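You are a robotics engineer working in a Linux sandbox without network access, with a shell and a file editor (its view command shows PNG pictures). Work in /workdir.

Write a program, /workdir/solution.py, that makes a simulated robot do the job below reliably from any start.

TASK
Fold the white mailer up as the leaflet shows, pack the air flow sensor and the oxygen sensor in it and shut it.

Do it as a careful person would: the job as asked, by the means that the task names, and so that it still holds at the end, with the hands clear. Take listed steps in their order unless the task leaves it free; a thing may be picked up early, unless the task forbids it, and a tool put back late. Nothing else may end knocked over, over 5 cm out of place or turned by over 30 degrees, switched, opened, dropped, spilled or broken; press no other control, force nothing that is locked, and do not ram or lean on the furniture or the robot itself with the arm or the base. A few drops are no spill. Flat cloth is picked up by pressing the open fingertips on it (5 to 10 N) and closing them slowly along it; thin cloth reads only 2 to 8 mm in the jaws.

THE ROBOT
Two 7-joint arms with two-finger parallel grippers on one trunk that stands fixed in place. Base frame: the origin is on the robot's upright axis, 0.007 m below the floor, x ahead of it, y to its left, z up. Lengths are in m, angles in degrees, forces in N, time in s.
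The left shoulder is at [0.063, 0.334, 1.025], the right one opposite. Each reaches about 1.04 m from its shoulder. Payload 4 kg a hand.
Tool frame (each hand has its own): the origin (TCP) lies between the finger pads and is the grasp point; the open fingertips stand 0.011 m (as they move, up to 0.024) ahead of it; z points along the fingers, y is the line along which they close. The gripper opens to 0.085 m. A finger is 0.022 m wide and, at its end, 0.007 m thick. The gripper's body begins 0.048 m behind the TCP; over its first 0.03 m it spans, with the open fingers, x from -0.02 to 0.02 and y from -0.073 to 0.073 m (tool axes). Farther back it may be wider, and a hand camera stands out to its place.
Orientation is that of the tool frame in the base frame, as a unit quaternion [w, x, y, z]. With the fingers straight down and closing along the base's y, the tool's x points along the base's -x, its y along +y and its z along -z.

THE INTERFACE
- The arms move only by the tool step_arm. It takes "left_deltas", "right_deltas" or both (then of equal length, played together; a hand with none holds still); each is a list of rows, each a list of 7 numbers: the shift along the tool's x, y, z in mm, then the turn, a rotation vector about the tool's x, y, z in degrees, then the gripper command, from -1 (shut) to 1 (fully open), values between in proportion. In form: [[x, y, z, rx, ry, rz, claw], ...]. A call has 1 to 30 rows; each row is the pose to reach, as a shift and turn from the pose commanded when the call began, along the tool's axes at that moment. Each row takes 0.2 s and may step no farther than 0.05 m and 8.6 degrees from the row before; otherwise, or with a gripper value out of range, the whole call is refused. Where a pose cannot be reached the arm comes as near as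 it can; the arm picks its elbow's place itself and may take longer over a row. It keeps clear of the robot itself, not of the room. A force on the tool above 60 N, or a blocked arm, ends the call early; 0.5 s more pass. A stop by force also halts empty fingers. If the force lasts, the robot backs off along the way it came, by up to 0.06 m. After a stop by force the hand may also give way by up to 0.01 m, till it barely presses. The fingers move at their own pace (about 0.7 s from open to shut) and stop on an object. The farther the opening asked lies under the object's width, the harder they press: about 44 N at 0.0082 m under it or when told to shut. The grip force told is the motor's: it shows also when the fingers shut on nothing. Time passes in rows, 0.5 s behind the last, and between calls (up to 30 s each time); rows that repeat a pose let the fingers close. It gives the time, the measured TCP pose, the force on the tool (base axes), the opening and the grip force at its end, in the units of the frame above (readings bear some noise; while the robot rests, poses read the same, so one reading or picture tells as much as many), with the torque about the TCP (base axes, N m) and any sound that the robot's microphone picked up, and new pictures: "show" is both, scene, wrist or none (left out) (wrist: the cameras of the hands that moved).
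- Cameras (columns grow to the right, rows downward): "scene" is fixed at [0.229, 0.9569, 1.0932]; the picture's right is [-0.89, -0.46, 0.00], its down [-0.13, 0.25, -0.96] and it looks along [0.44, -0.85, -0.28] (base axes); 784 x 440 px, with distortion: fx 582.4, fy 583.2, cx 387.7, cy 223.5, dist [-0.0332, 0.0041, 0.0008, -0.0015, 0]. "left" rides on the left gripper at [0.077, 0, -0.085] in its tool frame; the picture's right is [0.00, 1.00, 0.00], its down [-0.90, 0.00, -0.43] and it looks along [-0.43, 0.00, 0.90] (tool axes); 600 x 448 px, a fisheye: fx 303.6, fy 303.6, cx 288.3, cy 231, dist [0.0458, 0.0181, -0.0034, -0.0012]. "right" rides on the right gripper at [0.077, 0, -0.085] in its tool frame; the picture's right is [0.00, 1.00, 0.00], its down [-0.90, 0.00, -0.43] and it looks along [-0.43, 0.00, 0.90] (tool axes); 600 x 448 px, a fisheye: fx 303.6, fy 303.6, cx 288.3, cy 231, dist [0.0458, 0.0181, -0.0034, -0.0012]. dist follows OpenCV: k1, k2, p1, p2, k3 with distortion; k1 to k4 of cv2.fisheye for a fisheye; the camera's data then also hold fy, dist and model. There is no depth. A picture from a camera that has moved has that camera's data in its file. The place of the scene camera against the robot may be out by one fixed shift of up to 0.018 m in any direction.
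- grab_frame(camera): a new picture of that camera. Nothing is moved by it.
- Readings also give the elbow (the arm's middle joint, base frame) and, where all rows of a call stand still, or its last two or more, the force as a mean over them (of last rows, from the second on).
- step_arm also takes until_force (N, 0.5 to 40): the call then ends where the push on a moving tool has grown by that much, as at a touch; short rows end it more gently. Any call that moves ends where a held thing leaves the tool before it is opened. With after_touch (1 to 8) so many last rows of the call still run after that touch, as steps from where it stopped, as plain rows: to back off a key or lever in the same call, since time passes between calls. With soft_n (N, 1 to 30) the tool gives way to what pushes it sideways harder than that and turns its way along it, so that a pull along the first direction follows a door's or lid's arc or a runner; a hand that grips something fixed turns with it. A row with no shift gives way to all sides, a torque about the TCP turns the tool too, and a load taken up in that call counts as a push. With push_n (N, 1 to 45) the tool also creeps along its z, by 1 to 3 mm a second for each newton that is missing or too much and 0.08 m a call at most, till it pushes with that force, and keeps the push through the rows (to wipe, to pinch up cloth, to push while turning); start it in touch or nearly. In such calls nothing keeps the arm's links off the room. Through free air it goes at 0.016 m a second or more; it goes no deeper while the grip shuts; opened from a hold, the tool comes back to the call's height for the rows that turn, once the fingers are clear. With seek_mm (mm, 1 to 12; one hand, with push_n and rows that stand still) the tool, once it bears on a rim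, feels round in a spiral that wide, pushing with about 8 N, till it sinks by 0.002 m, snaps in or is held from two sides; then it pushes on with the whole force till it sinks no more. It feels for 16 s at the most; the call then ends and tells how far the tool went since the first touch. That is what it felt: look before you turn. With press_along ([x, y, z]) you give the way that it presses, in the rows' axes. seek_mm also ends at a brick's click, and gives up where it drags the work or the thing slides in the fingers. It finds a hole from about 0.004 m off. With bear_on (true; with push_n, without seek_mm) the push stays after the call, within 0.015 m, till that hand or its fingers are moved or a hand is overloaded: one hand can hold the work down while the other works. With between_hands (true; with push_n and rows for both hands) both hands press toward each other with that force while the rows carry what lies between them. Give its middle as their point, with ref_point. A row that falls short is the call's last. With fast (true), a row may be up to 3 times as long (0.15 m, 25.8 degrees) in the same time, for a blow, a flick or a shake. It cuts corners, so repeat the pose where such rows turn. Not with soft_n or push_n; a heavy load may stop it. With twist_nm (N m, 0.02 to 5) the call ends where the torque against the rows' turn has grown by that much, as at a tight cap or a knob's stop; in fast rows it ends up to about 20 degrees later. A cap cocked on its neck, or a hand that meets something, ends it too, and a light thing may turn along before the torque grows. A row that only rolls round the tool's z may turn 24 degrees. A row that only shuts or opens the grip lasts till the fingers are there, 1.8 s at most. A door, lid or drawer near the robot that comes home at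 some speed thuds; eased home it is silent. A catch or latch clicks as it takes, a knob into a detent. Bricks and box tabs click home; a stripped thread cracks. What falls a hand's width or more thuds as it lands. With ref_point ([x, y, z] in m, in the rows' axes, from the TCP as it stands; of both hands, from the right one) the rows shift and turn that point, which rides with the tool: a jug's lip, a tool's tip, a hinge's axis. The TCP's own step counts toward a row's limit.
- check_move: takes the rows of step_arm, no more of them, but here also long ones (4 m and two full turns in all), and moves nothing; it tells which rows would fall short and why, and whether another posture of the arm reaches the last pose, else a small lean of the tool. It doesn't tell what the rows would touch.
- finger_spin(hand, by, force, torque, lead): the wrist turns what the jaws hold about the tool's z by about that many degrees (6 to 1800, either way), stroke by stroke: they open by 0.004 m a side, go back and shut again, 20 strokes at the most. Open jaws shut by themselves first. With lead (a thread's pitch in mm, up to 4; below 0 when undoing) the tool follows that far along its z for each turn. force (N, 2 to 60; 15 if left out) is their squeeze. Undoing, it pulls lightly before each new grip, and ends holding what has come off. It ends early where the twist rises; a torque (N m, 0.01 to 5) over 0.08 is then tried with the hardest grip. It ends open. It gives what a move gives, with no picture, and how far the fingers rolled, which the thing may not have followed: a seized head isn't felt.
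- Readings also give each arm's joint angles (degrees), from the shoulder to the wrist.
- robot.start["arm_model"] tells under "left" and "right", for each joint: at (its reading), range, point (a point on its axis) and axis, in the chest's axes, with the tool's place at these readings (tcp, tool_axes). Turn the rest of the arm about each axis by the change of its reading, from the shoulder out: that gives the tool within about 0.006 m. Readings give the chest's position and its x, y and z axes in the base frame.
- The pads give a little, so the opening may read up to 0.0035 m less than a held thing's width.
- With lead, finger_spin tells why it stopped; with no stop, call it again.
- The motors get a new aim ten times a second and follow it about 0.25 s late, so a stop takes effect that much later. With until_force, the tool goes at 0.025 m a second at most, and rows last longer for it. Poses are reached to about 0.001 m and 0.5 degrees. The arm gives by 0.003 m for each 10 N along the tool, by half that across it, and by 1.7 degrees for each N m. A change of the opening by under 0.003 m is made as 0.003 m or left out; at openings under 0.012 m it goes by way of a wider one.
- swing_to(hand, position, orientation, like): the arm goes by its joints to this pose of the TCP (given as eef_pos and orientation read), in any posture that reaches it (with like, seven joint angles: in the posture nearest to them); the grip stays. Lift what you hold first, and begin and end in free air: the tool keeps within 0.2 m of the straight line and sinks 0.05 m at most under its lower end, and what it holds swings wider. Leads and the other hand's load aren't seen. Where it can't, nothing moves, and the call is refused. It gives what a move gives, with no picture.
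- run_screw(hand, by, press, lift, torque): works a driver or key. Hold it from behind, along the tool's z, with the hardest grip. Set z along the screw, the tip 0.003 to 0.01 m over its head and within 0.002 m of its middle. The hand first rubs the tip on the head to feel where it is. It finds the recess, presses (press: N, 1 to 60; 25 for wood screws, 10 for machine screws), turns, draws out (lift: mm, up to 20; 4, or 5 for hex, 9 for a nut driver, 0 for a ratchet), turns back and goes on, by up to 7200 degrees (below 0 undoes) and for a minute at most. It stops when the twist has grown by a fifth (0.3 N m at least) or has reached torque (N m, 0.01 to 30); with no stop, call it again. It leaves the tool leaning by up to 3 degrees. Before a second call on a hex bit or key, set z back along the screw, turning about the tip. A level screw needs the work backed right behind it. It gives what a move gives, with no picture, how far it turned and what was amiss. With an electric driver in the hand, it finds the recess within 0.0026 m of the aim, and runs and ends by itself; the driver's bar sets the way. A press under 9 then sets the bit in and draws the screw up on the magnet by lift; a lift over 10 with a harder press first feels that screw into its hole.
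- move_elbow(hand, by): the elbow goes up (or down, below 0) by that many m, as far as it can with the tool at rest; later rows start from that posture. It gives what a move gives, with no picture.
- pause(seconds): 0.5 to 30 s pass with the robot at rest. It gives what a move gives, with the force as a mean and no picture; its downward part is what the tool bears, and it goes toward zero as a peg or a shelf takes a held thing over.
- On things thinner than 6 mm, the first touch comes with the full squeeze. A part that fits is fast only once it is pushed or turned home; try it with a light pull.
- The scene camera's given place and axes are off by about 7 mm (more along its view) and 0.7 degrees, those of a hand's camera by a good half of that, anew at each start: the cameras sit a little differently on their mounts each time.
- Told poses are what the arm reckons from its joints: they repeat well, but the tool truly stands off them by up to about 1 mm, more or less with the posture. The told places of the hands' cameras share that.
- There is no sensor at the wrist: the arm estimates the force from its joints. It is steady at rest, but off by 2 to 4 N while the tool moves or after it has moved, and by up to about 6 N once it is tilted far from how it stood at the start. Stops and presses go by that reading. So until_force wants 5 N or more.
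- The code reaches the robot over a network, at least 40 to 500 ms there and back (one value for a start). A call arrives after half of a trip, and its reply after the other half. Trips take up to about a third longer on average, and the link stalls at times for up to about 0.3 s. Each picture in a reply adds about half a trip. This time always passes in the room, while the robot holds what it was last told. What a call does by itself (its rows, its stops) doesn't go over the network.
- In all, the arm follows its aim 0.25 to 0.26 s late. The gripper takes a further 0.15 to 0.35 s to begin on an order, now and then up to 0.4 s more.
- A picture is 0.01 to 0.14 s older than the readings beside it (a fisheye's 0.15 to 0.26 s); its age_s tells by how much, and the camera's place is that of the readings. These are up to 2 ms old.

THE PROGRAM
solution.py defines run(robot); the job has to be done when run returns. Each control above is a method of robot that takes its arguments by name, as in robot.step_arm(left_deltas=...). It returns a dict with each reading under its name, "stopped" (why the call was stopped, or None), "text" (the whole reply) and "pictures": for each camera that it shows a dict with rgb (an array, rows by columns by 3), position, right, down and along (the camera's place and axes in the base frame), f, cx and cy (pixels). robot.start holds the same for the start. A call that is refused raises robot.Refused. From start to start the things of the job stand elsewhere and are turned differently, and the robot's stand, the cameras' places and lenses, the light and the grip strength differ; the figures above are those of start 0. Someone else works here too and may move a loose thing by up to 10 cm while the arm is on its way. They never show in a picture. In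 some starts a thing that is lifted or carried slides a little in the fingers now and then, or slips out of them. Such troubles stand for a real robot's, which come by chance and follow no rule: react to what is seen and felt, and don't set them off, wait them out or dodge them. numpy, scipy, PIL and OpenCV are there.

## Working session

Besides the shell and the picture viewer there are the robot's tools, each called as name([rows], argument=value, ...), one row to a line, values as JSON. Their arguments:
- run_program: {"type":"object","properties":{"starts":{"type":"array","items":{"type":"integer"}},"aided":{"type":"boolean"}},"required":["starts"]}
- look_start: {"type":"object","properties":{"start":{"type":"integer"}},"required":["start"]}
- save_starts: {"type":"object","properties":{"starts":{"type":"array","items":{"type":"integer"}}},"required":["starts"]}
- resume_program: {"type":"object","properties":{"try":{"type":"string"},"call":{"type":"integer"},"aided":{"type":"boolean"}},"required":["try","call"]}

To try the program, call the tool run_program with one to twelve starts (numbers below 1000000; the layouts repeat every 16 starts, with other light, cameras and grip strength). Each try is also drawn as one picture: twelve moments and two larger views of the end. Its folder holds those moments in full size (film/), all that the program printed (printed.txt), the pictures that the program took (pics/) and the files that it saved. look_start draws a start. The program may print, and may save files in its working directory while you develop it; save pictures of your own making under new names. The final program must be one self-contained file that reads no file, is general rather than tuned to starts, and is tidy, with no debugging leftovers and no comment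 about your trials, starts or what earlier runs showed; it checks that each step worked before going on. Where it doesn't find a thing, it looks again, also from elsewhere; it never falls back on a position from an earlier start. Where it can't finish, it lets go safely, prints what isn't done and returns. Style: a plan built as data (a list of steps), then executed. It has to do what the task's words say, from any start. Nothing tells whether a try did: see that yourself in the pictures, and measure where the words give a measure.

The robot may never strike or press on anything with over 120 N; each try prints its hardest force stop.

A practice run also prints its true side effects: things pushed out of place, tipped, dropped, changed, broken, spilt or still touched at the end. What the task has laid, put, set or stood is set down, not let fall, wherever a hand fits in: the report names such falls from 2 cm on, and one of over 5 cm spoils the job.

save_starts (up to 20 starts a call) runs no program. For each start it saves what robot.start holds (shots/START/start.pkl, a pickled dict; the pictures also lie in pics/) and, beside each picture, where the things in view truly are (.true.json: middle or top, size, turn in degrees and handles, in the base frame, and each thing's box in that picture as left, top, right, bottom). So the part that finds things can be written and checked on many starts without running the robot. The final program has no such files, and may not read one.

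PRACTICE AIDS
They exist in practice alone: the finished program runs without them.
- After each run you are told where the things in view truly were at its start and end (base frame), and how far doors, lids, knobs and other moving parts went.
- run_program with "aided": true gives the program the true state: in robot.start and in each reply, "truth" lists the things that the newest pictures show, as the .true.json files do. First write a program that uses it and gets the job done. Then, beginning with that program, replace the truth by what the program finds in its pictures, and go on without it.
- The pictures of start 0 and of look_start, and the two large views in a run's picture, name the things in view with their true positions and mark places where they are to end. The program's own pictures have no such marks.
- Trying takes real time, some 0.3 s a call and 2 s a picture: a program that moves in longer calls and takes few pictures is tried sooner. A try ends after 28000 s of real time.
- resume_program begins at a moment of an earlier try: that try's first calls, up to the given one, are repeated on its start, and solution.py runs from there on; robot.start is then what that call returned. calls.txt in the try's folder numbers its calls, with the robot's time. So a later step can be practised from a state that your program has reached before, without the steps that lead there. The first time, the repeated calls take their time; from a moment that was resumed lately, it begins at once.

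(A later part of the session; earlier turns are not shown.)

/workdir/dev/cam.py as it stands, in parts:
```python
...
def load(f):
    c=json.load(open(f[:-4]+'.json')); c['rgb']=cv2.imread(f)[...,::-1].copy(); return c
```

View /workdir/tmp/m.png

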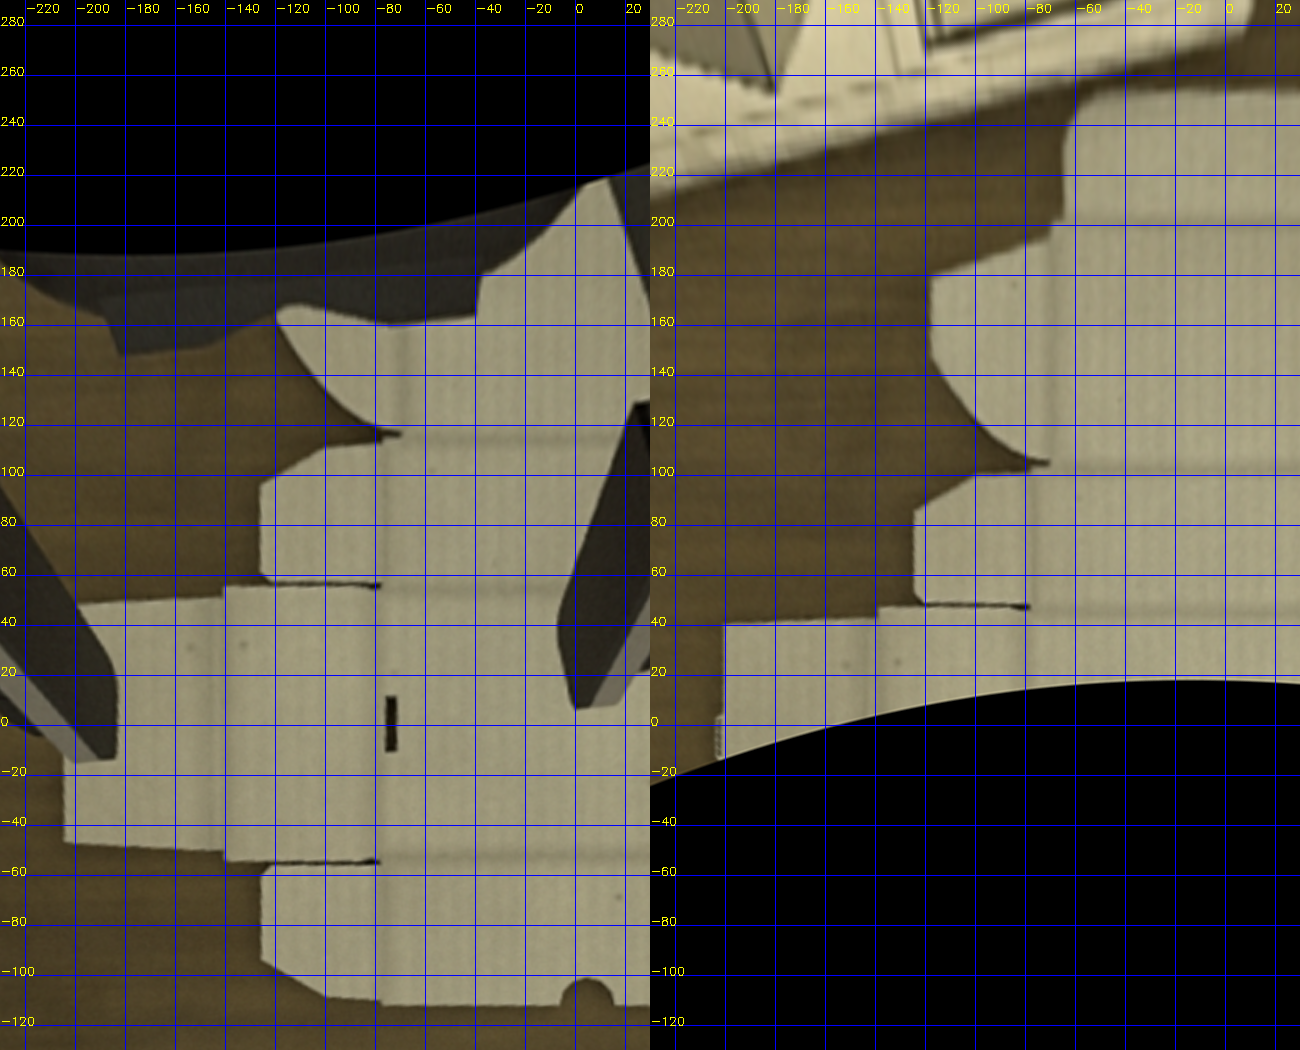

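View /workdir/tmp/leaf.png

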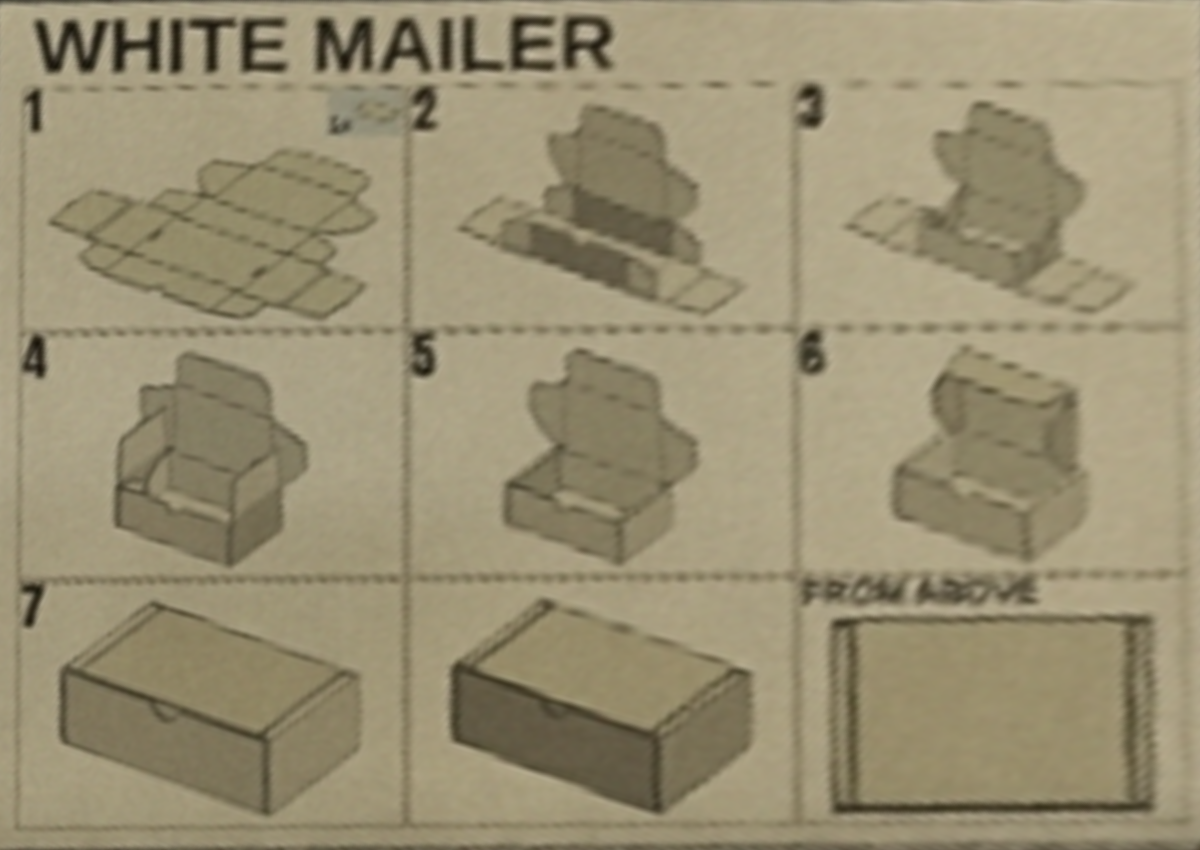

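```bash
cd /workdir; cat > dev/p1_motion.py <<'EOF'
import cv2
import numpy as np
from scipy import ndimage, optimize
from scipy.spatial.transform import Rotation

HANDS = ("left", "right")
X, Y, Z = np.eye(3)


# ---------------------------------------------------------------- geometry (mm, degrees)

def sin(a):
    return np.sin(np.radians(a))


def cos(a):
    return np.cos(np.radians(a))


def wrap(a):
    return (a + 180.0) % 360.0 - 180.0


def heading(v):
    return float(np.degrees(np.arctan2(v[1], v[0])))


def unit(v):
    v = np.asarray(v, float)
    return v / np.linalg.norm(v, axis=-1, keepdims=True)


def frame(rot=None, at=(0, 0, 0)):
    pose = np.eye(4)
    if rot is not None:
        pose[:3, :3] = rot
    pose[:3, 3] = at
    return pose


def shift(x=0.0, y=0.0, z=0.0):
    return frame(at=(x, y, z))


def turn(axis, angle, through=(0, 0, 0)):
    rot = Rotation.from_rotvec(np.asarray(axis, float) * angle, degrees=True).as_matrix()
    return frame(rot, np.asarray(through, float) - rot @ through)


def apply(pose, points):
    return np.asarray(points, float) @ pose[:3, :3].T + pose[:3, 3]


def inv(pose):
    return frame(pose[:3, :3].T, -pose[:3, :3].T @ pose[:3, 3])


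def rotvec(pose):
    return Rotation.from_matrix(pose[:3, :3]).as_rotvec(degrees=True)


def apart(a, b):
    """The distance and the angle between two poses."""
    step = inv(a) @ b
    return float(np.linalg.norm(step[:3, 3])), float(np.linalg.norm(rotvec(step)))


def blend(a, b, share):
    step = inv(a) @ b
    return a @ shift(*step[:3, 3] * share) @ turn(rotvec(step), share)


def tip_reach(opening):
    """How far the fingertips stand ahead of the TCP."""
    return -33.0 + np.sqrt(57.5 ** 2 - (opening / 2 - 5.7) ** 2)


def upright(camera_side):
    """Fingers straight down, with the hand's camera toward that heading."""
    return turn(Z, camera_side) @ turn(X, 180)


def leaning(camera_side, *leans):
    """An upright hand whose wrist is then leant, for each (heading, angle), toward that heading."""
    pose = upright(camera_side)
    for toward, angle in leans:
        pose = turn((-sin(toward), cos(toward), 0), angle) @ pose
    return pose


def tips_at(point, attitude, opening=0.0, spot=(0, 0, 0)):
    """The TCP pose that brings a spot of the fingers (tool axes, from between the tips) to a point."""
    return shift(*point) @ attitude @ shift(-spot[0], -spot[1], -spot[2] - tip_reach(opening))


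# ---------------------------------------------------------------- the arms

class Trouble(Exception):
    """A step did not come out as it should."""


class Arms:
    """Moves the hands through absolute poses and keeps the newest readings."""

    def __init__(self, robot):
        self.robot = robot
        self.reading = robot.start
        self.aim = {hand: self.pose(hand) for hand in HANDS}
        self.jaws = {hand: min(self.opening(hand), 85.0) for hand in HANDS}

    def pose(self, hand):
        w, x, y, z = self.reading[hand + "_orientation"]
        return frame(Rotation.from_quat([x, y, z, w]).as_matrix(),
                     np.array(self.reading[hand + "_eef_pos"]) * 1000)

    def opening(self, hand):
        return self.reading[hand + "_opening"] * 1000

    def force(self, hand):
        return np.array(self.reading[hand + "_contact_force"])

    def joints(self, hand):
        return np.array(self.reading[hand + "_joint angles"])

    def rows(self, paths, speed, spin):
        """Cuts paths of equally many (pose, opening) stations into rows."""
        rows = {hand: [] for hand in paths}
        last = {hand: (self.aim[hand], self.jaws[hand]) for hand in paths}
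        for stations in zip(*paths.values()):
            goal = {hand: s if isinstance(s, tuple) else (s, last[hand][1]) for hand, s in zip(paths, stations)}
            gaps = np.array([apart(last[hand][0], goal[hand][0]) for hand in paths])
            count = max(1, int(np.ceil((gaps / (speed * 0.2, spin * 0.2)).max() - 1e-6)))
            for hand in paths:
                (a, jaw_a), (b, jaw_b) = last[hand], goal[hand]
                rows[hand] += [(blend(a, b, s), jaw_a + (jaw_b - jaw_a) * s) for s in np.arange(1, count + 1) / count]
            last = goal
        return rows

    def play(self, paths, speed=200.0, spin=40.0, **options):
        """Runs the hands along their paths together. Returns why it was stopped, or None."""
        rows = self.rows(paths, speed, spin)
        for first in range(0, len(next(iter(rows.values()))), 30):
            deltas = {}
            for hand in rows:
                steps = [(inv(self.aim[hand]) @ pose, jaw) for pose, jaw in rows[hand][first:first + 30]]
                deltas[hand + "_deltas"] = [[*map(float, step[:3, 3]), *map(float, rotvec(step)),
                                             float(np.clip(jaw / 42.5 - 1, -1, 1))] for step, jaw in steps]
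            self.reading = self.robot.step_arm(**deltas, **options)
            stopped = self.reading["stopped"]
            for hand in rows:
                self.aim[hand], self.jaws[hand] = rows[hand][first:first + 30][-1]
                distance, angle = apart(self.aim[hand], self.pose(hand))
                if not stopped and (distance > 12 or angle > 4):
                    stopped = f"the {hand} hand fell short"
            if stopped:
                for hand in rows:
                    self.aim[hand] = self.pose(hand)
                return stopped
        return None

    def move(self, hand, *path, **options):
        return self.play({hand: path}, **options)

    def swing(self, hand, pose, like=None):
        x, y, z, w = Rotation.from_matrix(pose[:3, :3]).as_quat()
        options = {} if like is None else {"like": [float(a) for a in like]}
        self.reading = self.robot.swing_to(hand=hand, position=[float(v) / 1000 for v in pose[:3, 3]],
                                           orientation=[float(v) for v in (w, x, y, z)], **options)
        self.aim[hand] = self.pose(hand)
EOF
cat > dev/dbg.py <<'EOF'
import pickle, json, time
np.set_printoptions(precision=1, suppress=True, linewidth=200)
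SHORT = {'front wall':'F','back wall':'B','left front ear':'eLF','right front ear':'eRF','left back ear':'eLB','right back ear':'eRB','left outer wall':'Lo','left wall top':'Lt','left inner wall':'Li','right outer wall':'Ro','right wall top':'Rt','right inner wall':'Ri','lid':'lid','left lid wing':'wL','right lid wing':'wR','tuck flap':'tuck'}
def tr(r): return {t['name']: t for t in (r.get('truth') or [])}
def true_box(r):
    m = tr(r)['white mailer']
    return shift(*np.array(m['centre']) * 1000) @ turn(Z, m['yaw'])
def true_angles(r):
    t = tr(r)
    return {s: t['white mailer ' + n]['now'] for n, s in SHORT.items() if 'white mailer ' + n in t}
def state(r):
    t = tr(r); m = t.get('white mailer')
    return (f"box {m['centre']} {m['yaw']} t{m['tilt']} " if m else '') + ' '.join(f'{k}={v:.0f}' for k, v in true_angles(r).items() if abs(v) > 0.6)
KNOWN = ('time_s', 'left_', 'right_', 'chest', 'left joints allow', 'right joints allow')
def extra(r): return ' | '.join(l for l in r['text'].split('\n') if not l.startswith(KNOWN))
def say(tag, a):
    r = a.reading
    print(f"{tag}: t={r['time_s']} L{a.force('left')} R{a.force('right')} {state(r)} {extra(r)}")
EOF
cat > dev/kin.py <<'EOF'
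class Chain:
    def __init__(s, model):
        s.at=np.array(model['at']); s.lim=np.array(model['range']); s.pt=np.array(model['point'])*1000+(0,0,1025); s.ax=unit(model['axis'])
        s.tool=frame(np.array(model['tool_axes']).T, np.array(model['tcp'])*1000+(0,0,1025))
    def fk(s,q):
        T=np.eye(4); pts=[]; axs=[]
        for i in range(7):
            pts.append(apply(T,s.pt[i])); axs.append(T[:3,:3]@s.ax[i])
            T=T@turn(s.ax[i],q[i]-s.at[i],s.pt[i])
        return T@s.tool,np.array(pts),np.array(axs)
EOF
cat > tmp/a.py <<'EOF'
exec(open('dev/p1_motion.py').read()); exec(open('dev/dbg.py').read()); exec(open('dev/kin.py').read())
for i in range(16):
    s=pickle.load(open(f'shots/{i}/start.pkl','rb'))
    print(i,s['left_joint angles'],s['right_joint angles'])
np.set_printoptions(precision=2)
for h in HANDS:
    c=Chain(s['arm_model'][h]); T,p,a=c.fk(np.zeros(7)); print(T); print(np.c_[p,a])
EOF
python3 tmp/a.py
```

```text
0 [33.3, 17.7, 63.9, 86.3, -16.0, 85.7, -149.2] [45.9, 21.5, -0.2, 84.0, 0.1, 74.5, 133.8]
1 [10.0, 24.2, -31.9, 81.9, 12.8, 77.5, 137.5] [-30.9, 35.5, -55.4, 81.8, 29.3, 77.8, 154.5]
2 [0.4, 34.5, -38.2, 78.4, 21.3, 74.3, 140.6] [-50.8, 36.2, -89.7, 92.5, 36.2, 87.7, 139.6]
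3 [19.6, 35.1, -19.6, 55.9, 11.2, 90.5, 144.2] [45.0, 21.3, 85.1, 91.9, -21.2, 86.5, -138.8]
4 [-42.5, 53.8, -93.8, 82.5, 54.3, 97.6, 136.4] [-6.6, 26.7, 34.6, 84.8, -15.4, 73.3, -137.2]
5 [-15.7, 24.4, 27.8, 80.1, -11.3, 78.2, -136.2] [-47.5, 33.7, -85.4, 89.5, 33.6, 87.7, 141.5]
6 [3.5, 34.7, -35.6, 75.9, 19.9, 75.5, 140.8] [40.6, 32.5, 67.0, 87.2, -30.1, 80.3, -151.7]
7 [16.4, 35.3, -21.4, 67.5, 12.4, 79.4, 143.5] [3.7, 35.9, 44.2, 76.3, -24.8, 77.3, -139.7]
8 [24.5, 26.6, 52.1, 94.1, -22.1, 70.1, -147.7] [1.9, 33.3, -37.1, 74.1, 19.7, 78.9, 141.8]
9 [-13.3, 27.3, -47.1, 77.7, 19.8, 83.2, 147.3] [-24.8, 42.1, -59.6, 77.8, 36.0, 79.9, 145.9]
10 [0.7, 18.2, -35.7, 81.3, 10.5, 83.9, 143.9] [-33.9, 41.8, -66.7, 82.1, 38.3, 80.8, 146.8]
11 [-25.5, 29.9, -61.8, 83.0, 26.5, 82.5, 143.5] [-22.2, 24.1, 23.4, 80.1, -9.6, 77.8, -134.2]
12 [-28.6, 34.5, -67.3, 88.7, 32.3, 78.3, 138.2] [-0.4, 20.1, -38.6, 84.7, 12.6, 79.5, 141.2]
13 [48.3, 22.6, 3.5, 88.5, -1.4, 69.0, 135.4] [40.7, 15.8, 67.4, 91.8, -14.7, 82.1, -152.1]
14 [24.8, 29.4, -17.0, 83.9, 8.9, 68.0, 137.0] [32.7, 27.0, 65.0, 94.6, -25.3, 74.6, -143.3]
15 [-2.4, 32.1, -40.1, 76.4, 20.5, 78.7, 142.6] [-32.1, 30.9, -71.1, 81.5, 29.1, 87.8, 142.6]
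[[  -1.      0.     -0.     59.86]
 [  -0.     -1.     -0.    328.61]
 [  -0.     -0.      1.   2069.57]
 [   0.      0.      0.      1.  ]]
[[  60.    330.    896.6     0.      0.     -1.  ]
 [  60.02  335.4  1025.      0.      1.      0.  ]
 [  60.02  341.77 1235.4    -0.      0.      1.  ]
 [  60.    335.36 1445.68    0.      1.     -0.  ]
 [  59.94  328.99 1654.17   -0.      0.      1.  ]
 [  59.89  328.86 1760.07   -0.      1.     -0.  ]
 [  59.88  328.66 1927.57   -0.     -0.      1.  ]]
[[  -1.      0.     -0.     59.83]
 [  -0.     -1.     -0.   -328.71]
 [  -0.     -0.      1.   2069.68]
 [   0.      0.      0.      1.  ]]
[[  60.   -330.    896.6     0.      0.      1.  ]
 [  59.99 -335.44 1025.      0.      1.      0.  ]
 [  60.01 -341.73 1235.39    0.     -0.     -1.  ]
 [  59.94 -335.37 1445.76   -0.      1.      0.  ]
 [  59.87 -328.97 1654.24    0.      0.     -1.  ]
 [  59.92 -328.82 1760.18   -0.      1.      0.  ]
 [  59.91 -328.67 1927.58    0.      0.     -1.  ]]
```

```bash
cd /workdir; cat > mk.sh <<'EOF'
#!/bin/bash
cd /workdir; cat dev/p*.py dev/dbg.py "$@" > solution.py; python3 -m py_compile solution.py
EOF
chmod +x mk.sh; cat > dev/e1.py <<'EOF'
def run(robot):
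    a = Arms(robot)
    B = true_box(a.reading)
    a.move('right', shift(450, -300, 1000) @ upright(180))
    a.move('left', (B @ tips_at((0, 0, 25), upright(-90), 85), 85))
    print(a.move('left', B @ tips_at((0, 0, -10), upright(-90), 85), until_force=6)); say('touch', a)
    print(inv(B) @ a.pose('left'))
    a.move('left', a.aim['left']); say('same', a); print(a.pose('left')[:3, 3])
    a.move('left', a.aim['left'] @ shift(0, 0, 2)); say('2mm', a); print(a.pose('left')[:3, 3])
    G = shift(560, 0, B[2, 3]) @ turn(Z, -90)
    a.move('left', G @ inv(B) @ a.aim['left'], speed=60); say('slid', a); print(a.pose('left')[:3, 3])
    for k in range(8):
        a.move('left', a.aim['left'] @ shift(0, 0, -1)); print(a.aim['left'][2, 3], a.pose('left')[2, 3], a.force('left'))
    a.move('left', a.aim['left'] @ shift(0, 0, -40))
    a.move('left', (G @ tips_at((-35, -125, 30), upright(-90)), 0), show='wrist'); say('up', a)
    B = true_box(a.reading)
    att = leaning(-90, (0, 30))
    print(a.move('right', (B @ tips_at((60, 30, 100), att), 0), B @ tips_at((60, 30, 15), att))); say('r', a)
    print(a.move('right', B @ tips_at((60, 30, -5), att), until_force=6)); say('touch', a)
    a.move('right', shift(0, 0, -3) @ a.aim['right'], show='scene'); say('press', a)
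    print(a.move('left', B @ tips_at((-35, -127, -10), upright(-90)), until_force=6)); say('touch', a)
    print(inv(B) @ a.pose('left') @ shift(0, 0, tip_reach(0)))
EOF
./mk.sh dev/e1.py
```

```text
(no output)
```

run_program(starts=[9], aided=true)

```text
start 9: the program ran to its end; ended at 28 s after 20 calls; force stops 0; side effects: return box is still touched; picture: runs/003_start9/film.png
truly, at the start (base frame, m): white mailer middle [0.604, -0.086, 0.744], turned -96.0 degrees; air flow sensor middle [0.765, -0.347, 0.752], turned -22.0 degrees; white mailer inside top [0.608, -0.087, 0.746], turned -96.0 degrees; oxygen sensor middle [0.649, 0.308, 0.754], turned 1.0 degrees; white mailer right inner wall middle [0.585, -0.262, 0.744], turned to -0.0 degrees (shut 90.0, open 0.0); white mailer right wall top middle [0.589, -0.23, 0.744], turned to -0.0 degrees (shut 90.0, open 0.0); white mailer right outer wall middle [0.592, -0.198, 0.744], turned to -0.0 degrees (shut 90.0, open 0.0); white mailer right front ear middle [0.515, -0.18, 0.744], turned to -0.0 degrees (shut 90.0, open 0.0); white mailer right back ear middle [0.672, -0.196, 0.744], turned to 0.0 degrees (shut 90.0, open 0.0); white mailer front wall middle [0.524, -0.078, 0.744], turned to 0.0 degrees (shut 90.0, open 0.0); white mailer right lid wing middle [0.753, -0.195, 0.744], turned to 0.0 degrees (shut 90.0, open 0.0); white mailer back wall middle [0.684, -0.095, 0.744], turned to -0.0 degrees (shut 90.0, open 0.0); white mailer lid middle [0.763, -0.103, 0.744], turned to -0.0 degrees (shut 90.0, open 0.0); white mailer left inner wall middle [0.622, 0.089, 0.744], turned to -0.0 degrees (shut 90.0, open 0.0); white mailer left front ear middle [0.536,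 0.024, 0.744], turned to -0.0 degrees (shut 90.0, open 0.0); white mailer left wall top middle [0.619, 0.058, 0.744], turned to -0.0 degrees (shut 90.0, open 0.0)
truly, at the end (base frame, m): white mailer middle [0.574, -0.027, 0.744], turned -96.0 degrees; air flow sensor middle [0.765, -0.347, 0.752], turned -22.0 degrees; white mailer inside top [0.578, -0.028, 0.746], turned -96.0 degrees; oxygen sensor middle [0.649, 0.308, 0.754], turned 1.0 degrees; white mailer right outer wall middle [0.562, -0.139, 0.745], turned to 0.0 degrees (shut 90.0, open 0.0); white mailer front wall middle [0.494, -0.019, 0.745], turned to 0.0 degrees (shut 90.0, open 0.0); white mailer right back ear middle [0.642, -0.138, 0.745], turned to 0.0 degrees (shut 90.0, open 0.0); white mailer right wall top middle [0.558, -0.171, 0.745], turned to 0.0 degrees (shut 90.0, open 0.0); white mailer left front ear middle [0.506, 0.083, 0.745], turned to 0.0 degrees (shut 90.0, open 0.0); white mailer back wall middle [0.654, -0.036, 0.744], turned to -0.0 degrees (shut 90.0, open 0.0); white mailer right inner wall middle [0.555, -0.203, 0.745], turned to 0.0 degrees (shut 90.0, open 0.0); white mailer right front ear middle [0.484, -0.121, 0.745], turned to 0.0 degrees (shut 90.0, open 0.0); white mailer right lid wing middle [0.723, -0.137, 0.745], turned to 0.0 degrees (shut 90.0, open 0.0); white mailer lid middle [0.732, -0.044, 0.745], turned to 0.0 degrees (shut 90.0, open 0.0); white mailer left outer wall middle [0.586, 0.085, 0.745], turned to 0.0 degrees (shut 90.0, open 0.0); white mailer left wall top middle [0.589, 0.117, 0.745], turned to 0.0 degrees (shut 90.0, open 0.0)
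truly, parts that move: white mailer right inner wall turns from 90 (shut) to 0 (open) degrees: -0 at the start, -0 to -0 on the way, 0 at the end; white mailer right wall top turns from 90 (shut) to 0 (open) degrees: -0 at the start, -0 to -0 on the way, 0 at the end; white mailer right outer wall turns from 90 (shut) to 0 (open) degrees: -0 at the start, -0 to -0 on the way, 0 at the end; white mailer right front ear turns from 90 (shut) to 0 (open) degrees: -0 at the start, -0 to -0 on the way, 0 at the end; white mailer right back ear turns from 90 (shut) to 0 (open) degrees: 0 at the start, 0 to 0 on the way, 0 at the end; white mailer front wall turns from 90 (shut) to 0 (open) degrees: 0 at the start, 0 to 0 on the way, 0 at the end; white mailer right lid wing turns from 90 (shut) to 0 (open) degrees: 0 at the start, 0 to 0 on the way, 0 at the end; white mailer back wall turns from 90 (shut) to 0 (open) degrees: -0 at the start, -0 to -0 on the way, -0 at the end
stopped in row 1 (left hand): the force on the tool changed by as much as was asked; the commanded pose now lies on the row's line, as far along as the tool got
touch: t=6.2 L[-0.6 -0.7  1.5] R[-0.6  0.2  0.3] box [0.604, -0.087, 0.745] -96.0 t0  stopped in row 1 (left hand): the force on the tool changed by as much as was asked; the commanded pose now lies on the row's line, as far along as the tool got
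[[ 0.  -1.   0.  -0.3]
 [-1.  -0.   0.   0.4]
 [-0.  -0.  -1.  13.6]
 [ 0.   0.   0.   1. ]]
same: t=7.0 L[-0.7 -0.8  1.6] R[-0.6  0.1  0.2] box [0.604, -0.087, 0.744] -96.0 t0  
[604.3 -85.9 757.6]
2mm: t=7.8 L[-0.6 -0.7  4.2] R[-0.6  0.1  0.3] box [0.604, -0.087, 0.744] -96.0 t0  
[604.5 -86.2 757.5]
slid: t=10.3 L[-0.3 -1.8  3.5] R[-0.6  0.1  0.4] box [0.573, -0.027, 0.744] -96.0 t0  
[560.3   1.1 757.7]
756.6000039975854 757.7 [-0.3 -1.4  3. ]
757.5999999999999 757.9 [-1.3  0.   1.4]
758.5999960024143 758.3 [-0.5 -0.3 -0.1]
759.5999920048288 759.6 [-0.3  0.5 -0.1]
760.5999880072432 760.7 [-0.6  0.7 -0.2]
761.5999840096576 761.7 [ 0.   0.6 -0.3]
762.599980012072 762.9 [-0.4  0.2 -0.8]
763.5999760144865 764.2 [ 0.1  0.4 -1. ]
up: t=19.5 L[ 1.2 -0.7 -0.2] R[-2.2 -0.7  0.2] box [0.574, -0.028, 0.745] -96.0 t0  
None
r: t=22.2 L[-0.8 -0.7  0.3] R[-2.1  0.5 -0.8] box [0.574, -0.028, 0.745] -96.0 t0  
stopped in row 1 (right hand): the force on the tool changed by as much as was asked; the commanded pose now lies on the row's line, as far along as the tool got
touch: t=23.8 L[-0.6 -0.9  0.4] R[-0.8 -0.9  1.2] box [0.574, -0.027, 0.744] -96.0 t0  stopped in row 1 (right hand): the force on the tool changed by as much as was asked; the commanded pose now lies on the row's line, as far along as the tool got
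press: t=24.6 L[-0.8 -0.8  0.4] R[-0.8 -0.8  4.4] box [0.574, -0.027, 0.744] -96.0 t0  
stopped in row 2 (left hand): the force on the tool changed by as much as was asked; the commanded pose now lies on the row's line, as far along as the tool got
touch: t=27.6 L[-3.5  1.5  4.9] R[-1.1 -0.7  1.4] box [0.574, -0.027, 0.744] -96.0 t0  stopped in row 2 (left hand): the force on the tool changed by as much as was asked; the commanded pose now lies on the row's line, as far along as the tool got
[[   0.    -1.    -0.   -36. ]
 [  -1.    -0.    -0.  -128.9]
 [   0.     0.    -1.    -9.7]
 [   0.     0.     0.     1. ]]
```

```bash
cd /workdir; ls runs/003_start9/film runs/003_start9/pics; python3 -c "
from PIL import Image
print(Image.open('runs/003_start9/film.png').size, Image.open('runs/003_start9/film/00_0s.png').size)"
```

```text
runs/003_start9/film:
00_0s.png
01_6s.png
02_6s.png
03_12s.png
04_12s.png
05_18s.png
06_18s.png
07_24s.png
08_24s.png
09_25s.png
10_25s.png
11_28s.png

runs/003_start9/pics:
000_left.json
000_left.png
000_right.json
000_right.png
000_scene.json
000_scene.png
019_left.json
019_left.png
023_scene.json
023_scene.png
(1280, 1000) (640, 400)
```

View /workdir/runs/003_start9/film.png

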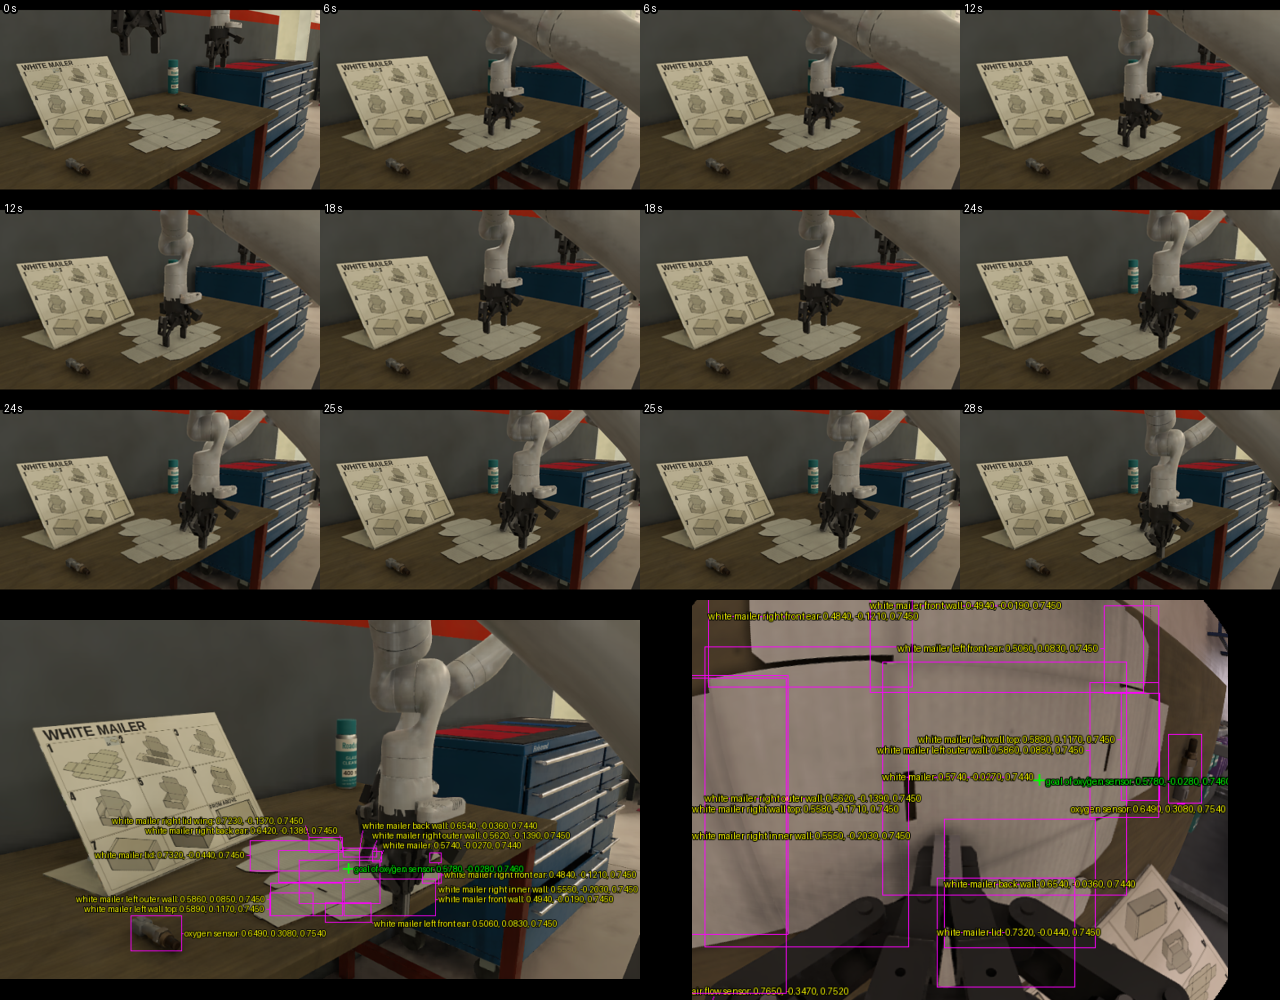

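```bash
cd /workdir; cat > dev/e1.py <<'EOF'
def run(robot):
    a = Arms(robot)
    B = true_box(a.reading)
    U = upright(-90)
    def tip(h): return (inv(B) @ a.pose(h) @ shift(0, 0, tip_reach(0)))[:3, 3]
    att = leaning(-90, (0, 30))
    a.play({'left': [(B @ tips_at((-35, -126, 100), U), 0), B @ tips_at((-35, -126, 10), U)], 'right': [(B @ tips_at((60, 30, 100), att), 0), B @ tips_at((60, 30, 15), att)]})
    a.move('right', B @ tips_at((60, 30, -5), att), until_force=6); print(tip('right'))
    for k in range(4):
        a.move('right', shift(0, 0, -1.5) @ a.aim['right']); print(a.force('right'), tip('right'))
    a.move('left', B @ tips_at((-35, -126, -10), U), until_force=6); say('touch', a)
    z0 = tip('left')[2]; print(tip('left'))
    a.move('left', B @ tips_at((-35, -126, z0 + 0.7), U)); print(tip('left'))
    a.move('left', B @ tips_at((-35, -115, z0 + 0.7), U), until_force=5, speed=10); say('edge', a); print(tip('left'))
    y0 = tip('left')[1]
    r = -y0 - 11 - 51.5 - 1.5
    def arc(t, r): return B @ tips_at((-35, -51.5 - 11 - r * cos(t) - 1.5 * sin(t), z0 + 0.7 + r * sin(t)), U)
    for t in (0, 10, 20, 40, 60):
        a.move('left', *[arc(s, r) for s in np.arange(max(t - 20, 0) if t > 20 else max(t - 10, 0), t + 1, 5)], speed=40); say(f'arc{t}', a); print(tip('left'))
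    def push(t, r=45): return B @ tips_at((-35, -51.5 - 11 - r * cos(t) - 1.5 * sin(t), r * sin(t) - 1.5 * cos(t)), U)
    for t in (90, 110, 130, 150):
        a.move('left', *[push(s, 35) for s in np.arange(70, t + 1, 10)], speed=60, show='scene' if t == 130 else 'none'); say(f'push{t}', a); print(tip('left'))
        a.move('left', *[push(s, 35) for s in np.arange(t, 69, -10)], B @ tips_at((-35, -125, 33), U), speed=60); say(f'free', a)
        a.reading = robot.pause(seconds=10); say('10s', a)
    a.reading = robot.pause(seconds=30); say('30s', a)
EOF
./mk.sh dev/e1.py
```

```text
(no output)
```

run_program(starts=[9], aided=true)

```text
start 9: the program ran to its end; ended at 113 s after 27 calls; force stops 0; side effects: return box is still touched; picture: runs/004_start9/film.png
truly, at the start (base frame, m): white mailer middle [0.604, -0.086, 0.744], turned -96.0 degrees; air flow sensor middle [0.765, -0.347, 0.752], turned -22.0 degrees; white mailer inside top [0.608, -0.087, 0.746], turned -96.0 degrees; oxygen sensor middle [0.649, 0.308, 0.754], turned 1.0 degrees; white mailer right inner wall middle [0.585, -0.262, 0.744], turned to -0.0 degrees (shut 90.0, open 0.0); white mailer right wall top middle [0.589, -0.23, 0.744], turned to -0.0 degrees (shut 90.0, open 0.0); white mailer right outer wall middle [0.592, -0.198, 0.744], turned to -0.0 degrees (shut 90.0, open 0.0); white mailer right front ear middle [0.515, -0.18, 0.744], turned to -0.0 degrees (shut 90.0, open 0.0); white mailer right back ear middle [0.672, -0.196, 0.744], turned to 0.0 degrees (shut 90.0, open 0.0); white mailer front wall middle [0.524, -0.078, 0.744], turned to 0.0 degrees (shut 90.0, open 0.0); white mailer right lid wing middle [0.753, -0.195, 0.744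], turned to 0.0 degrees (shut 90.0, open 0.0); white mailer back wall middle [0.684, -0.095, 0.744], turned to -0.0 degrees (shut 90.0, open 0.0); white mailer lid middle [0.763, -0.103, 0.744], turned to -0.0 degrees (shut 90.0, open 0.0); white mailer left inner wall middle [0.622, 0.089, 0.744], turned to -0.0 degrees (shut 90.0, open 0.0); white mailer left front ear middle [0.536, 0.024, 0.744], turned to -0.0 degrees (shut 90.0, open 0.0); white mailer left wall top middle [0.619, 0.058, 0.744], turned to -0.0 degrees (shut 90.0, open 0.0)
truly, at the end (base frame, m): white mailer middle [0.61, -0.087, 0.744], turned -99.0 degrees; air flow sensor middle [0.765, -0.347, 0.752], turned -22.0 degrees; white mailer inside top [0.614, -0.088, 0.746], turned -99.0 degrees; oxygen sensor middle [0.649, 0.308, 0.754], turned 1.0 degrees; white mailer right outer wall middle [0.594, -0.199, 0.744], turned to 0.0 degrees (shut 90.0, open 0.0); white mailer right back ear middle [0.673, -0.2, 0.745], turned to 0.0 degrees (shut 90.0, open 0.0); white mailer front wall middle [0.531, -0.075, 0.745], turned to 0.6 degrees (shut 90.0, open 0.0); white mailer right wall top middle [0.589, -0.231, 0.745], turned to -0.0 degrees (shut 90.0, open 0.0); white mailer back wall middle [0.69, -0.099, 0.744], turned to 0.0 degrees (shut 90.0, open 0.0); white mailer left front ear middle [0.548, 0.026, 0.745], turned to -0.0 degrees (shut 90.0, open 0.0); white mailer right inner wall middle [0.584, -0.262, 0.744], turned to 0.0 degrees (shut 90.0, open 0.0); white mailer right front ear middle [0.517, -0.177, 0.745], turned to 0.0 degrees (shut 90.0, open 0.0); white mailer right lid wing middle [0.754, -0.203, 0.745], turned to 0.0 degrees (shut 90.0, open 0.0); white mailer lid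 middle [0.768, -0.111, 0.744], turned to 0.0 degrees (shut 90.0, open 0.0); white mailer left outer wall middle [0.627, 0.024, 0.744], turned to -0.0 degrees (shut 90.0, open 0.0); white mailer left back ear middle [0.704, 0.002, 0.745], turned to 0.0 degrees (shut 90.0, open 0.0)
truly, parts that move: white mailer right inner wall turns from 90 (shut) to 0 (open) degrees: -0 at the start, -0 to -0 on the way, 0 at the end; white mailer right wall top turns from 90 (shut) to 0 (open) degrees: -0 at the start, -0 to -0 on the way, -0 at the end; white mailer right outer wall turns from 90 (shut) to 0 (open) degrees: -0 at the start, -0 to -0 on the way, 0 at the end; white mailer right front ear turns from 90 (shut) to 0 (open) degrees: -0 at the start, -0 to -0 on the way, 0 at the end; white mailer right back ear turns from 90 (shut) to 0 (open) degrees: 0 at the start, 0 to 0 on the way, 0 at the end; white mailer front wall turns from 90 (shut) to 0 (open) degrees: 0 at the start, 0 to 0.6 on the way, 0.6 at the end; white mailer right lid wing turns from 90 (shut) to 0 (open) degrees: 0 at the start, 0 to 0 on the way, 0 at the end; white mailer back wall turns from 90 (shut) to 0 (open) degrees: -0 at the start, -0 to -0 on the way, 0 at the end
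[59.9 30.6  4. ]
[-2.2  0.2  2.2] [59.9 30.6  3.8]
[-2.8 -0.2  4.1] [59.8 30.6  3.7]
[-3.3 -0.4  5.7] [59.8 30.7  3.6]
[-4.3 -0.9  8.9] [59.8 30.8  3.2]
touch: t=9.1 L[-1.2 -0.1  2.8] R[-1.7 -0.8  2.1] box [0.604, -0.086, 0.744] -96.0 t0  stopped in row 1 (left hand): the force on the tool changed by as much as was asked; the commanded pose now lies on the row's line, as far along as the tool got
[ -35.3 -126.6   -0.4]
[ -34.3 -125.6   -0.5]
edge: t=11.7 L[-2.4  2.2  0.4] R[-1.2 -0.8  1.8] box [0.609, -0.087, 0.744] -98.0 t0  
[ -35.3 -114.5   -0.2]
arc0: t=12.6 L[-2.3  2.6 -0.2] R[-1.2 -0.7  1.8] box [0.611, -0.088, 0.744] -98.0 t0  
[ -34.6 -112.9   -0.2]
arc10: t=13.8 L[-0.4  0.8  0.8] R[-1.3 -0.5  2.1] box [0.611, -0.088, 0.744] -99.0 t0  
[ -35.  -111.7    8.6]
arc20: t=15.0 L[0.  0.5 0.8] R[-1.4 -0.4  2.3] box [0.611, -0.088, 0.744] -99.0 t0  
[ -34.7 -110.3   17.3]
arc40: t=16.6 L[-0.4 -0.4 -1.1] R[-1.5 -0.5  2.2] box [0.611, -0.087, 0.744] -99.0 t0  
[ -35.3 -101.6   33. ]
arc60: t=18.3 L[-0.5 -0.2  1. ] R[-1.4 -0.4  2.3] box [0.611, -0.087, 0.744] -99.0 t0  
[-34.5 -88.7  44. ]
push90: t=19.7 L[-0.5 -0.1  0.3] R[-1.6 -0.3  2.2] box [0.61, -0.087, 0.744] -99.0 t0  
[-34.9 -63.6  34.8]
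free: t=21.9 L[-0.3 -1.   0.5] R[-1.5 -0.4  2.2] box [0.61, -0.087, 0.744] -99.0 t0  
10s: t=32.5 L[-0.8 -1.   0.5] R[-1.8 -0.4  2.2] box [0.61, -0.087, 0.744] -99.0 t0  
push110: t=35.0 L[-1.2 -1.3  1.9] R[-1.8 -0.2  2.1] box [0.61, -0.087, 0.744] -99.0 t0  
[-34.5 -51.5  32.6]
free: t=37.6 L[ 0.7 -1.7  1.5] R[-1.7 -0.2  2.1] box [0.61, -0.087, 0.744] -99.0 t0  
10s: t=48.2 L[ 0.1 -1.7  1.2] R[-2.  -0.2  2.1] box [0.61, -0.087, 0.744] -99.0 t0  
push130: t=51.0 L[-1.3 -1.3  1.6] R[-2.2 -0.3  2.2] box [0.61, -0.087, 0.744] -99.0 t0  
[-34.6 -40.4  27.4]
free: t=54.1 L[-1.  -1.8  0.6] R[-2.1  0.   2.1] box [0.61, -0.087, 0.744] -99.0 t0  
10s: t=64.8 L[-1.  -1.9  0.7] R[-2.3  0.1  2. ] box [0.61, -0.087, 0.744] -99.0 t0  
push150: t=68.0 L[-0.3 -0.2  1.3] R[-2.3  0.1  2. ] box [0.61, -0.087, 0.744] -99.0 t0  
[-34.5 -32.7  18. ]
free: t=71.4 L[ 0.6 -0.2  1.3] R[-2.4  0.2  1.9] box [0.61, -0.087, 0.744] -99.0 t0  
10s: t=82.0 L[ 0.5 -0.1  1.5] R[-2.5  0.2  2. ] box [0.61, -0.087, 0.744] -99.0 t0  
30s: t=112.7 L[0.6 0.3 1.6] R[-2.4  0.3  1.9] box [0.61, -0.087, 0.744] -99.0 t0
```

```bash
cd /workdir; cat >> dev/p1_motion.py <<'EOF'

    def bear(self, hand, force):
        """Presses straight down and keeps pressing while the other hand works."""
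        down = [float(v) for v in -self.aim[hand][2, :3]]
        self.move(hand, self.aim[hand], self.aim[hand], push_n=force, press_along=down, bear_on=True)
        self.aim[hand] = self.pose(hand)
EOF
cat > dev/e1.py <<'EOF'
def run(robot):
    a = Arms(robot)
    B = true_box(a.reading)
    U = upright(-90)
    def tip(h): return (inv(B) @ a.pose(h) @ shift(0, 0, tip_reach(0)))[:3, 3]
    att = leaning(-90, (0, 30))
    a.play({'left': [(B @ tips_at((-25, -126, 100), U), 0), B @ tips_at((-25, -126, 10), U)], 'right': [(B @ tips_at((20, 35, 100), att), 0), B @ tips_at((20, 35, 15), att)]})
    a.move('right', B @ tips_at((20, 35, -5), att), until_force=6); print(tip('right'))
    a.bear('right', 20); say('bear', a); print(tip('right'))
    a.move('left', B @ tips_at((-25, -126, -10), U), until_force=6); say('touch', a)
    z0 = tip('left')[2]; print(tip('left'))
    a.move('left', B @ tips_at((-25, -126, z0 + 0.7), U)); print(tip('left'))
    a.move('left', B @ tips_at((-25, -115, z0 + 0.7), U), until_force=5, speed=10); say('edge', a); print(tip('left'))
    y0 = tip('left')[1]
    r = -y0 - 11 - 51.5 - 1.5
    def arc(t, r): return B @ tips_at((-25, -51.5 - 11 - r * cos(t) - 1.5 * sin(t), z0 + 0.7 + r * sin(t)), U)
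    for t in (0, 10, 20, 40, 60):
        a.move('left', *[arc(s, r) for s in np.arange(max(t - 20, 0) if t > 20 else max(t - 10, 0), t + 1, 5)], speed=40); say(f'arc{t}', a); print(tip('left'))
    if true_angles(a.reading)['F'] < 20: return
    def push(t, r=45): return B @ tips_at((-25, -51.5 - 11 - r * cos(t) - 1.5 * sin(t), r * sin(t) - 1.5 * cos(t)), U)
    for t in (90, 110, 130, 150):
        a.move('left', *[push(s, 35) for s in np.arange(70, t + 1, 10)], speed=60, show='scene' if t == 130 else 'none'); say(f'push{t}', a); print(tip('left'))
        a.move('left', *[push(s, 35) for s in np.arange(t, 69, -20)], B @ tips_at((-25, -125, 33), U), speed=100); say(f'free', a)
    a.reading = robot.pause(seconds=10); say('10s', a)
EOF
./mk.sh dev/e1.py
```

```text
(no output)
```

run_program(starts=[9], aided=true)

```text
start 9: the program ran to its end; ended at 17 s after 11 calls; force stops 0; side effects: return box is still touched; picture: runs/005_start9/film.png
truly, at the start (base frame, m): white mailer middle [0.604, -0.086, 0.744], turned -96.0 degrees; air flow sensor middle [0.765, -0.347, 0.752], turned -22.0 degrees; white mailer inside top [0.608, -0.087, 0.746], turned -96.0 degrees; oxygen sensor middle [0.649, 0.308, 0.754], turned 1.0 degrees; white mailer right inner wall middle [0.585, -0.262, 0.744], turned to -0.0 degrees (shut 90.0, open 0.0); white mailer right wall top middle [0.589, -0.23, 0.744], turned to -0.0 degrees (shut 90.0, open 0.0); white mailer right outer wall middle [0.592, -0.198, 0.744], turned to -0.0 degrees (shut 90.0, open 0.0); white mailer right front ear middle [0.515, -0.18, 0.744], turned to -0.0 degrees (shut 90.0, open 0.0); white mailer right back ear middle [0.672, -0.196, 0.744], turned to 0.0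 degrees (shut 90.0, open 0.0); white mailer front wall middle [0.524, -0.078, 0.744], turned to 0.0 degrees (shut 90.0, open 0.0); white mailer right lid wing middle [0.753, -0.195, 0.744], turned to 0.0 degrees (shut 90.0, open 0.0); white mailer back wall middle [0.684, -0.095, 0.744], turned to -0.0 degrees (shut 90.0, open 0.0); white mailer lid middle [0.763, -0.103, 0.744], turned to -0.0 degrees (shut 90.0, open 0.0); white mailer left inner wall middle [0.622, 0.089, 0.744], turned to -0.0 degrees (shut 90.0, open 0.0); white mailer left front ear middle [0.536, 0.024, 0.744], turned to -0.0 degrees (shut 90.0, open 0.0); white mailer left wall top middle [0.619, 0.058, 0.744], turned to -0.0 degrees (shut 90.0, open 0.0)
truly, at the end (base frame, m): white mailer middle [0.605, -0.086, 0.744], turned -96.0 degrees; air flow sensor middle [0.765, -0.347, 0.752], turned -22.0 degrees; white mailer inside top [0.609, -0.086, 0.746], turned -96.0 degrees; oxygen sensor middle [0.649, 0.308, 0.754], turned 1.0 degrees; white mailer back wall middle [0.685, -0.094, 0.745], turned to 0.0 degrees (shut 90.0, open 0.0); white mailer front wall middle [0.525, -0.077, 0.745], turned to 0.7 degrees (shut 90.0, open 0.0); white mailer right back ear middle [0.673, -0.196, 0.745], turned to 0.0 degrees (shut 90.0, open 0.0); white mailer right outer wall middle [0.593, -0.198, 0.745], turned to 0.0 degrees (shut 90.0, open 0.0); white mailer left front ear middle [0.537, 0.024, 0.745], turned to 0.0 degrees (shut 90.0, open 0.0); white mailer right wall top middle [0.59, -0.23, 0.745], turned to -0.0 degrees (shut 90.0, open 0.0); white mailer lid middle [0.764, -0.103, 0.745], turned to -0.0 degrees (shut 90.0, open 0.0); white mailer right front ear middle [0.516, -0.179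, 0.745], turned to 0.0 degrees (shut 90.0, open 0.0); white mailer right lid wing middle [0.754, -0.195, 0.745], turned to 0.0 degrees (shut 90.0, open 0.0); white mailer left back ear middle [0.694, 0.008, 0.745], turned to 0.0 degrees (shut 90.0, open 0.0); white mailer left outer wall middle [0.617, 0.026, 0.745], turned to 0.0 degrees (shut 90.0, open 0.0); white mailer right inner wall middle [0.586, -0.261, 0.745], turned to -0.0 degrees (shut 90.0, open 0.0)
truly, parts that move: white mailer right inner wall turns from 90 (shut) to 0 (open) degrees: -0 at the start, -0 to -0 on the way, -0 at the end; white mailer right wall top turns from 90 (shut) to 0 (open) degrees: -0 at the start, -0 to -0 on the way, -0 at the end; white mailer right outer wall turns from 90 (shut) to 0 (open) degrees: -0 at the start, -0 to -0 on the way, 0 at the end; white mailer right front ear turns from 90 (shut) to 0 (open) degrees: -0 at the start, -0 to -0 on the way, 0 at the end; white mailer right back ear turns from 90 (shut) to 0 (open) degrees: 0 at the start, 0 to 0 on the way, 0 at the end; white mailer front wall turns from 90 (shut) to 0 (open) degrees: 0 at the start, 0 to 0.7 on the way, 0.7 at the end; white mailer right lid wing turns from 90 (shut) to 0 (open) degrees: 0 at the start, 0 to 0 on the way, 0 at the end; white mailer back wall turns from 90 (shut) to 0 (open) degrees: -0 at the start, -0 to -0 on the way, 0 at the end
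[19.6 36.   4.1]
bear: t=5.5 L[-1.  -0.9  1. ] R[-3.2 -2.8 14.5] box [0.604, -0.086, 0.744] -96.0 t0  
[19.1 35.9  2.9]
touch: t=7.0 L[-1.   0.1 -0.1] R[-4.9 -3.8 20. ] box [0.604, -0.086, 0.744] -96.0 t0  stopped in row 1 (left hand): the force on the tool changed by as much as was asked; the commanded pose now lies on the row's line, as far along as the tool got
[ -24.9 -126.9   -0.4]
[ -25.3 -125.7   -0.1]
edge: t=9.6 L[-1.8  0.4  0.1] R[-4.3 -3.2 19.1] box [0.605, -0.086, 0.744] -96.0 t0  stopped in row 6 (left hand): the force on the tool changed by as much as was asked; the commanded pose now lies on the row's line, as far along as the tool got
[ -25.9 -120.2    0.7]
arc0: t=10.4 L[-4.2  2.2  1.6] R[-4.1 -3.3 19.1] box [0.605, -0.086, 0.744] -96.0 t0  
[ -24.9 -119.9    0.1]
arc10: t=11.8 L[ 0.2  0.2 -0.4] R[-4.3 -4.1 19.7] box [0.605, -0.086, 0.744] -96.0 t0 F=1 
[ -24.  -117.5    9.4]
arc20: t=13.2 L[ 0.6  0.4 -0.2] R[-4.3 -4.1 19.3] box [0.605, -0.086, 0.744] -96.0 t0 F=1 
[ -24.1 -115.7   19.5]
arc40: t=15.0 L[-2.2  0.3  0.5] R[-4.2 -4.  19.3] box [0.605, -0.086, 0.744] -96.0 t0 F=1 
[ -23.9 -106.6   36.7]
arc60: t=16.6 L[-1.3 -0.5 -1.4] R[-4.2 -4.1 19.4] box [0.605, -0.086, 0.744] -96.0 t0 F=1 
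[-24.8 -91.6  48.6]
```

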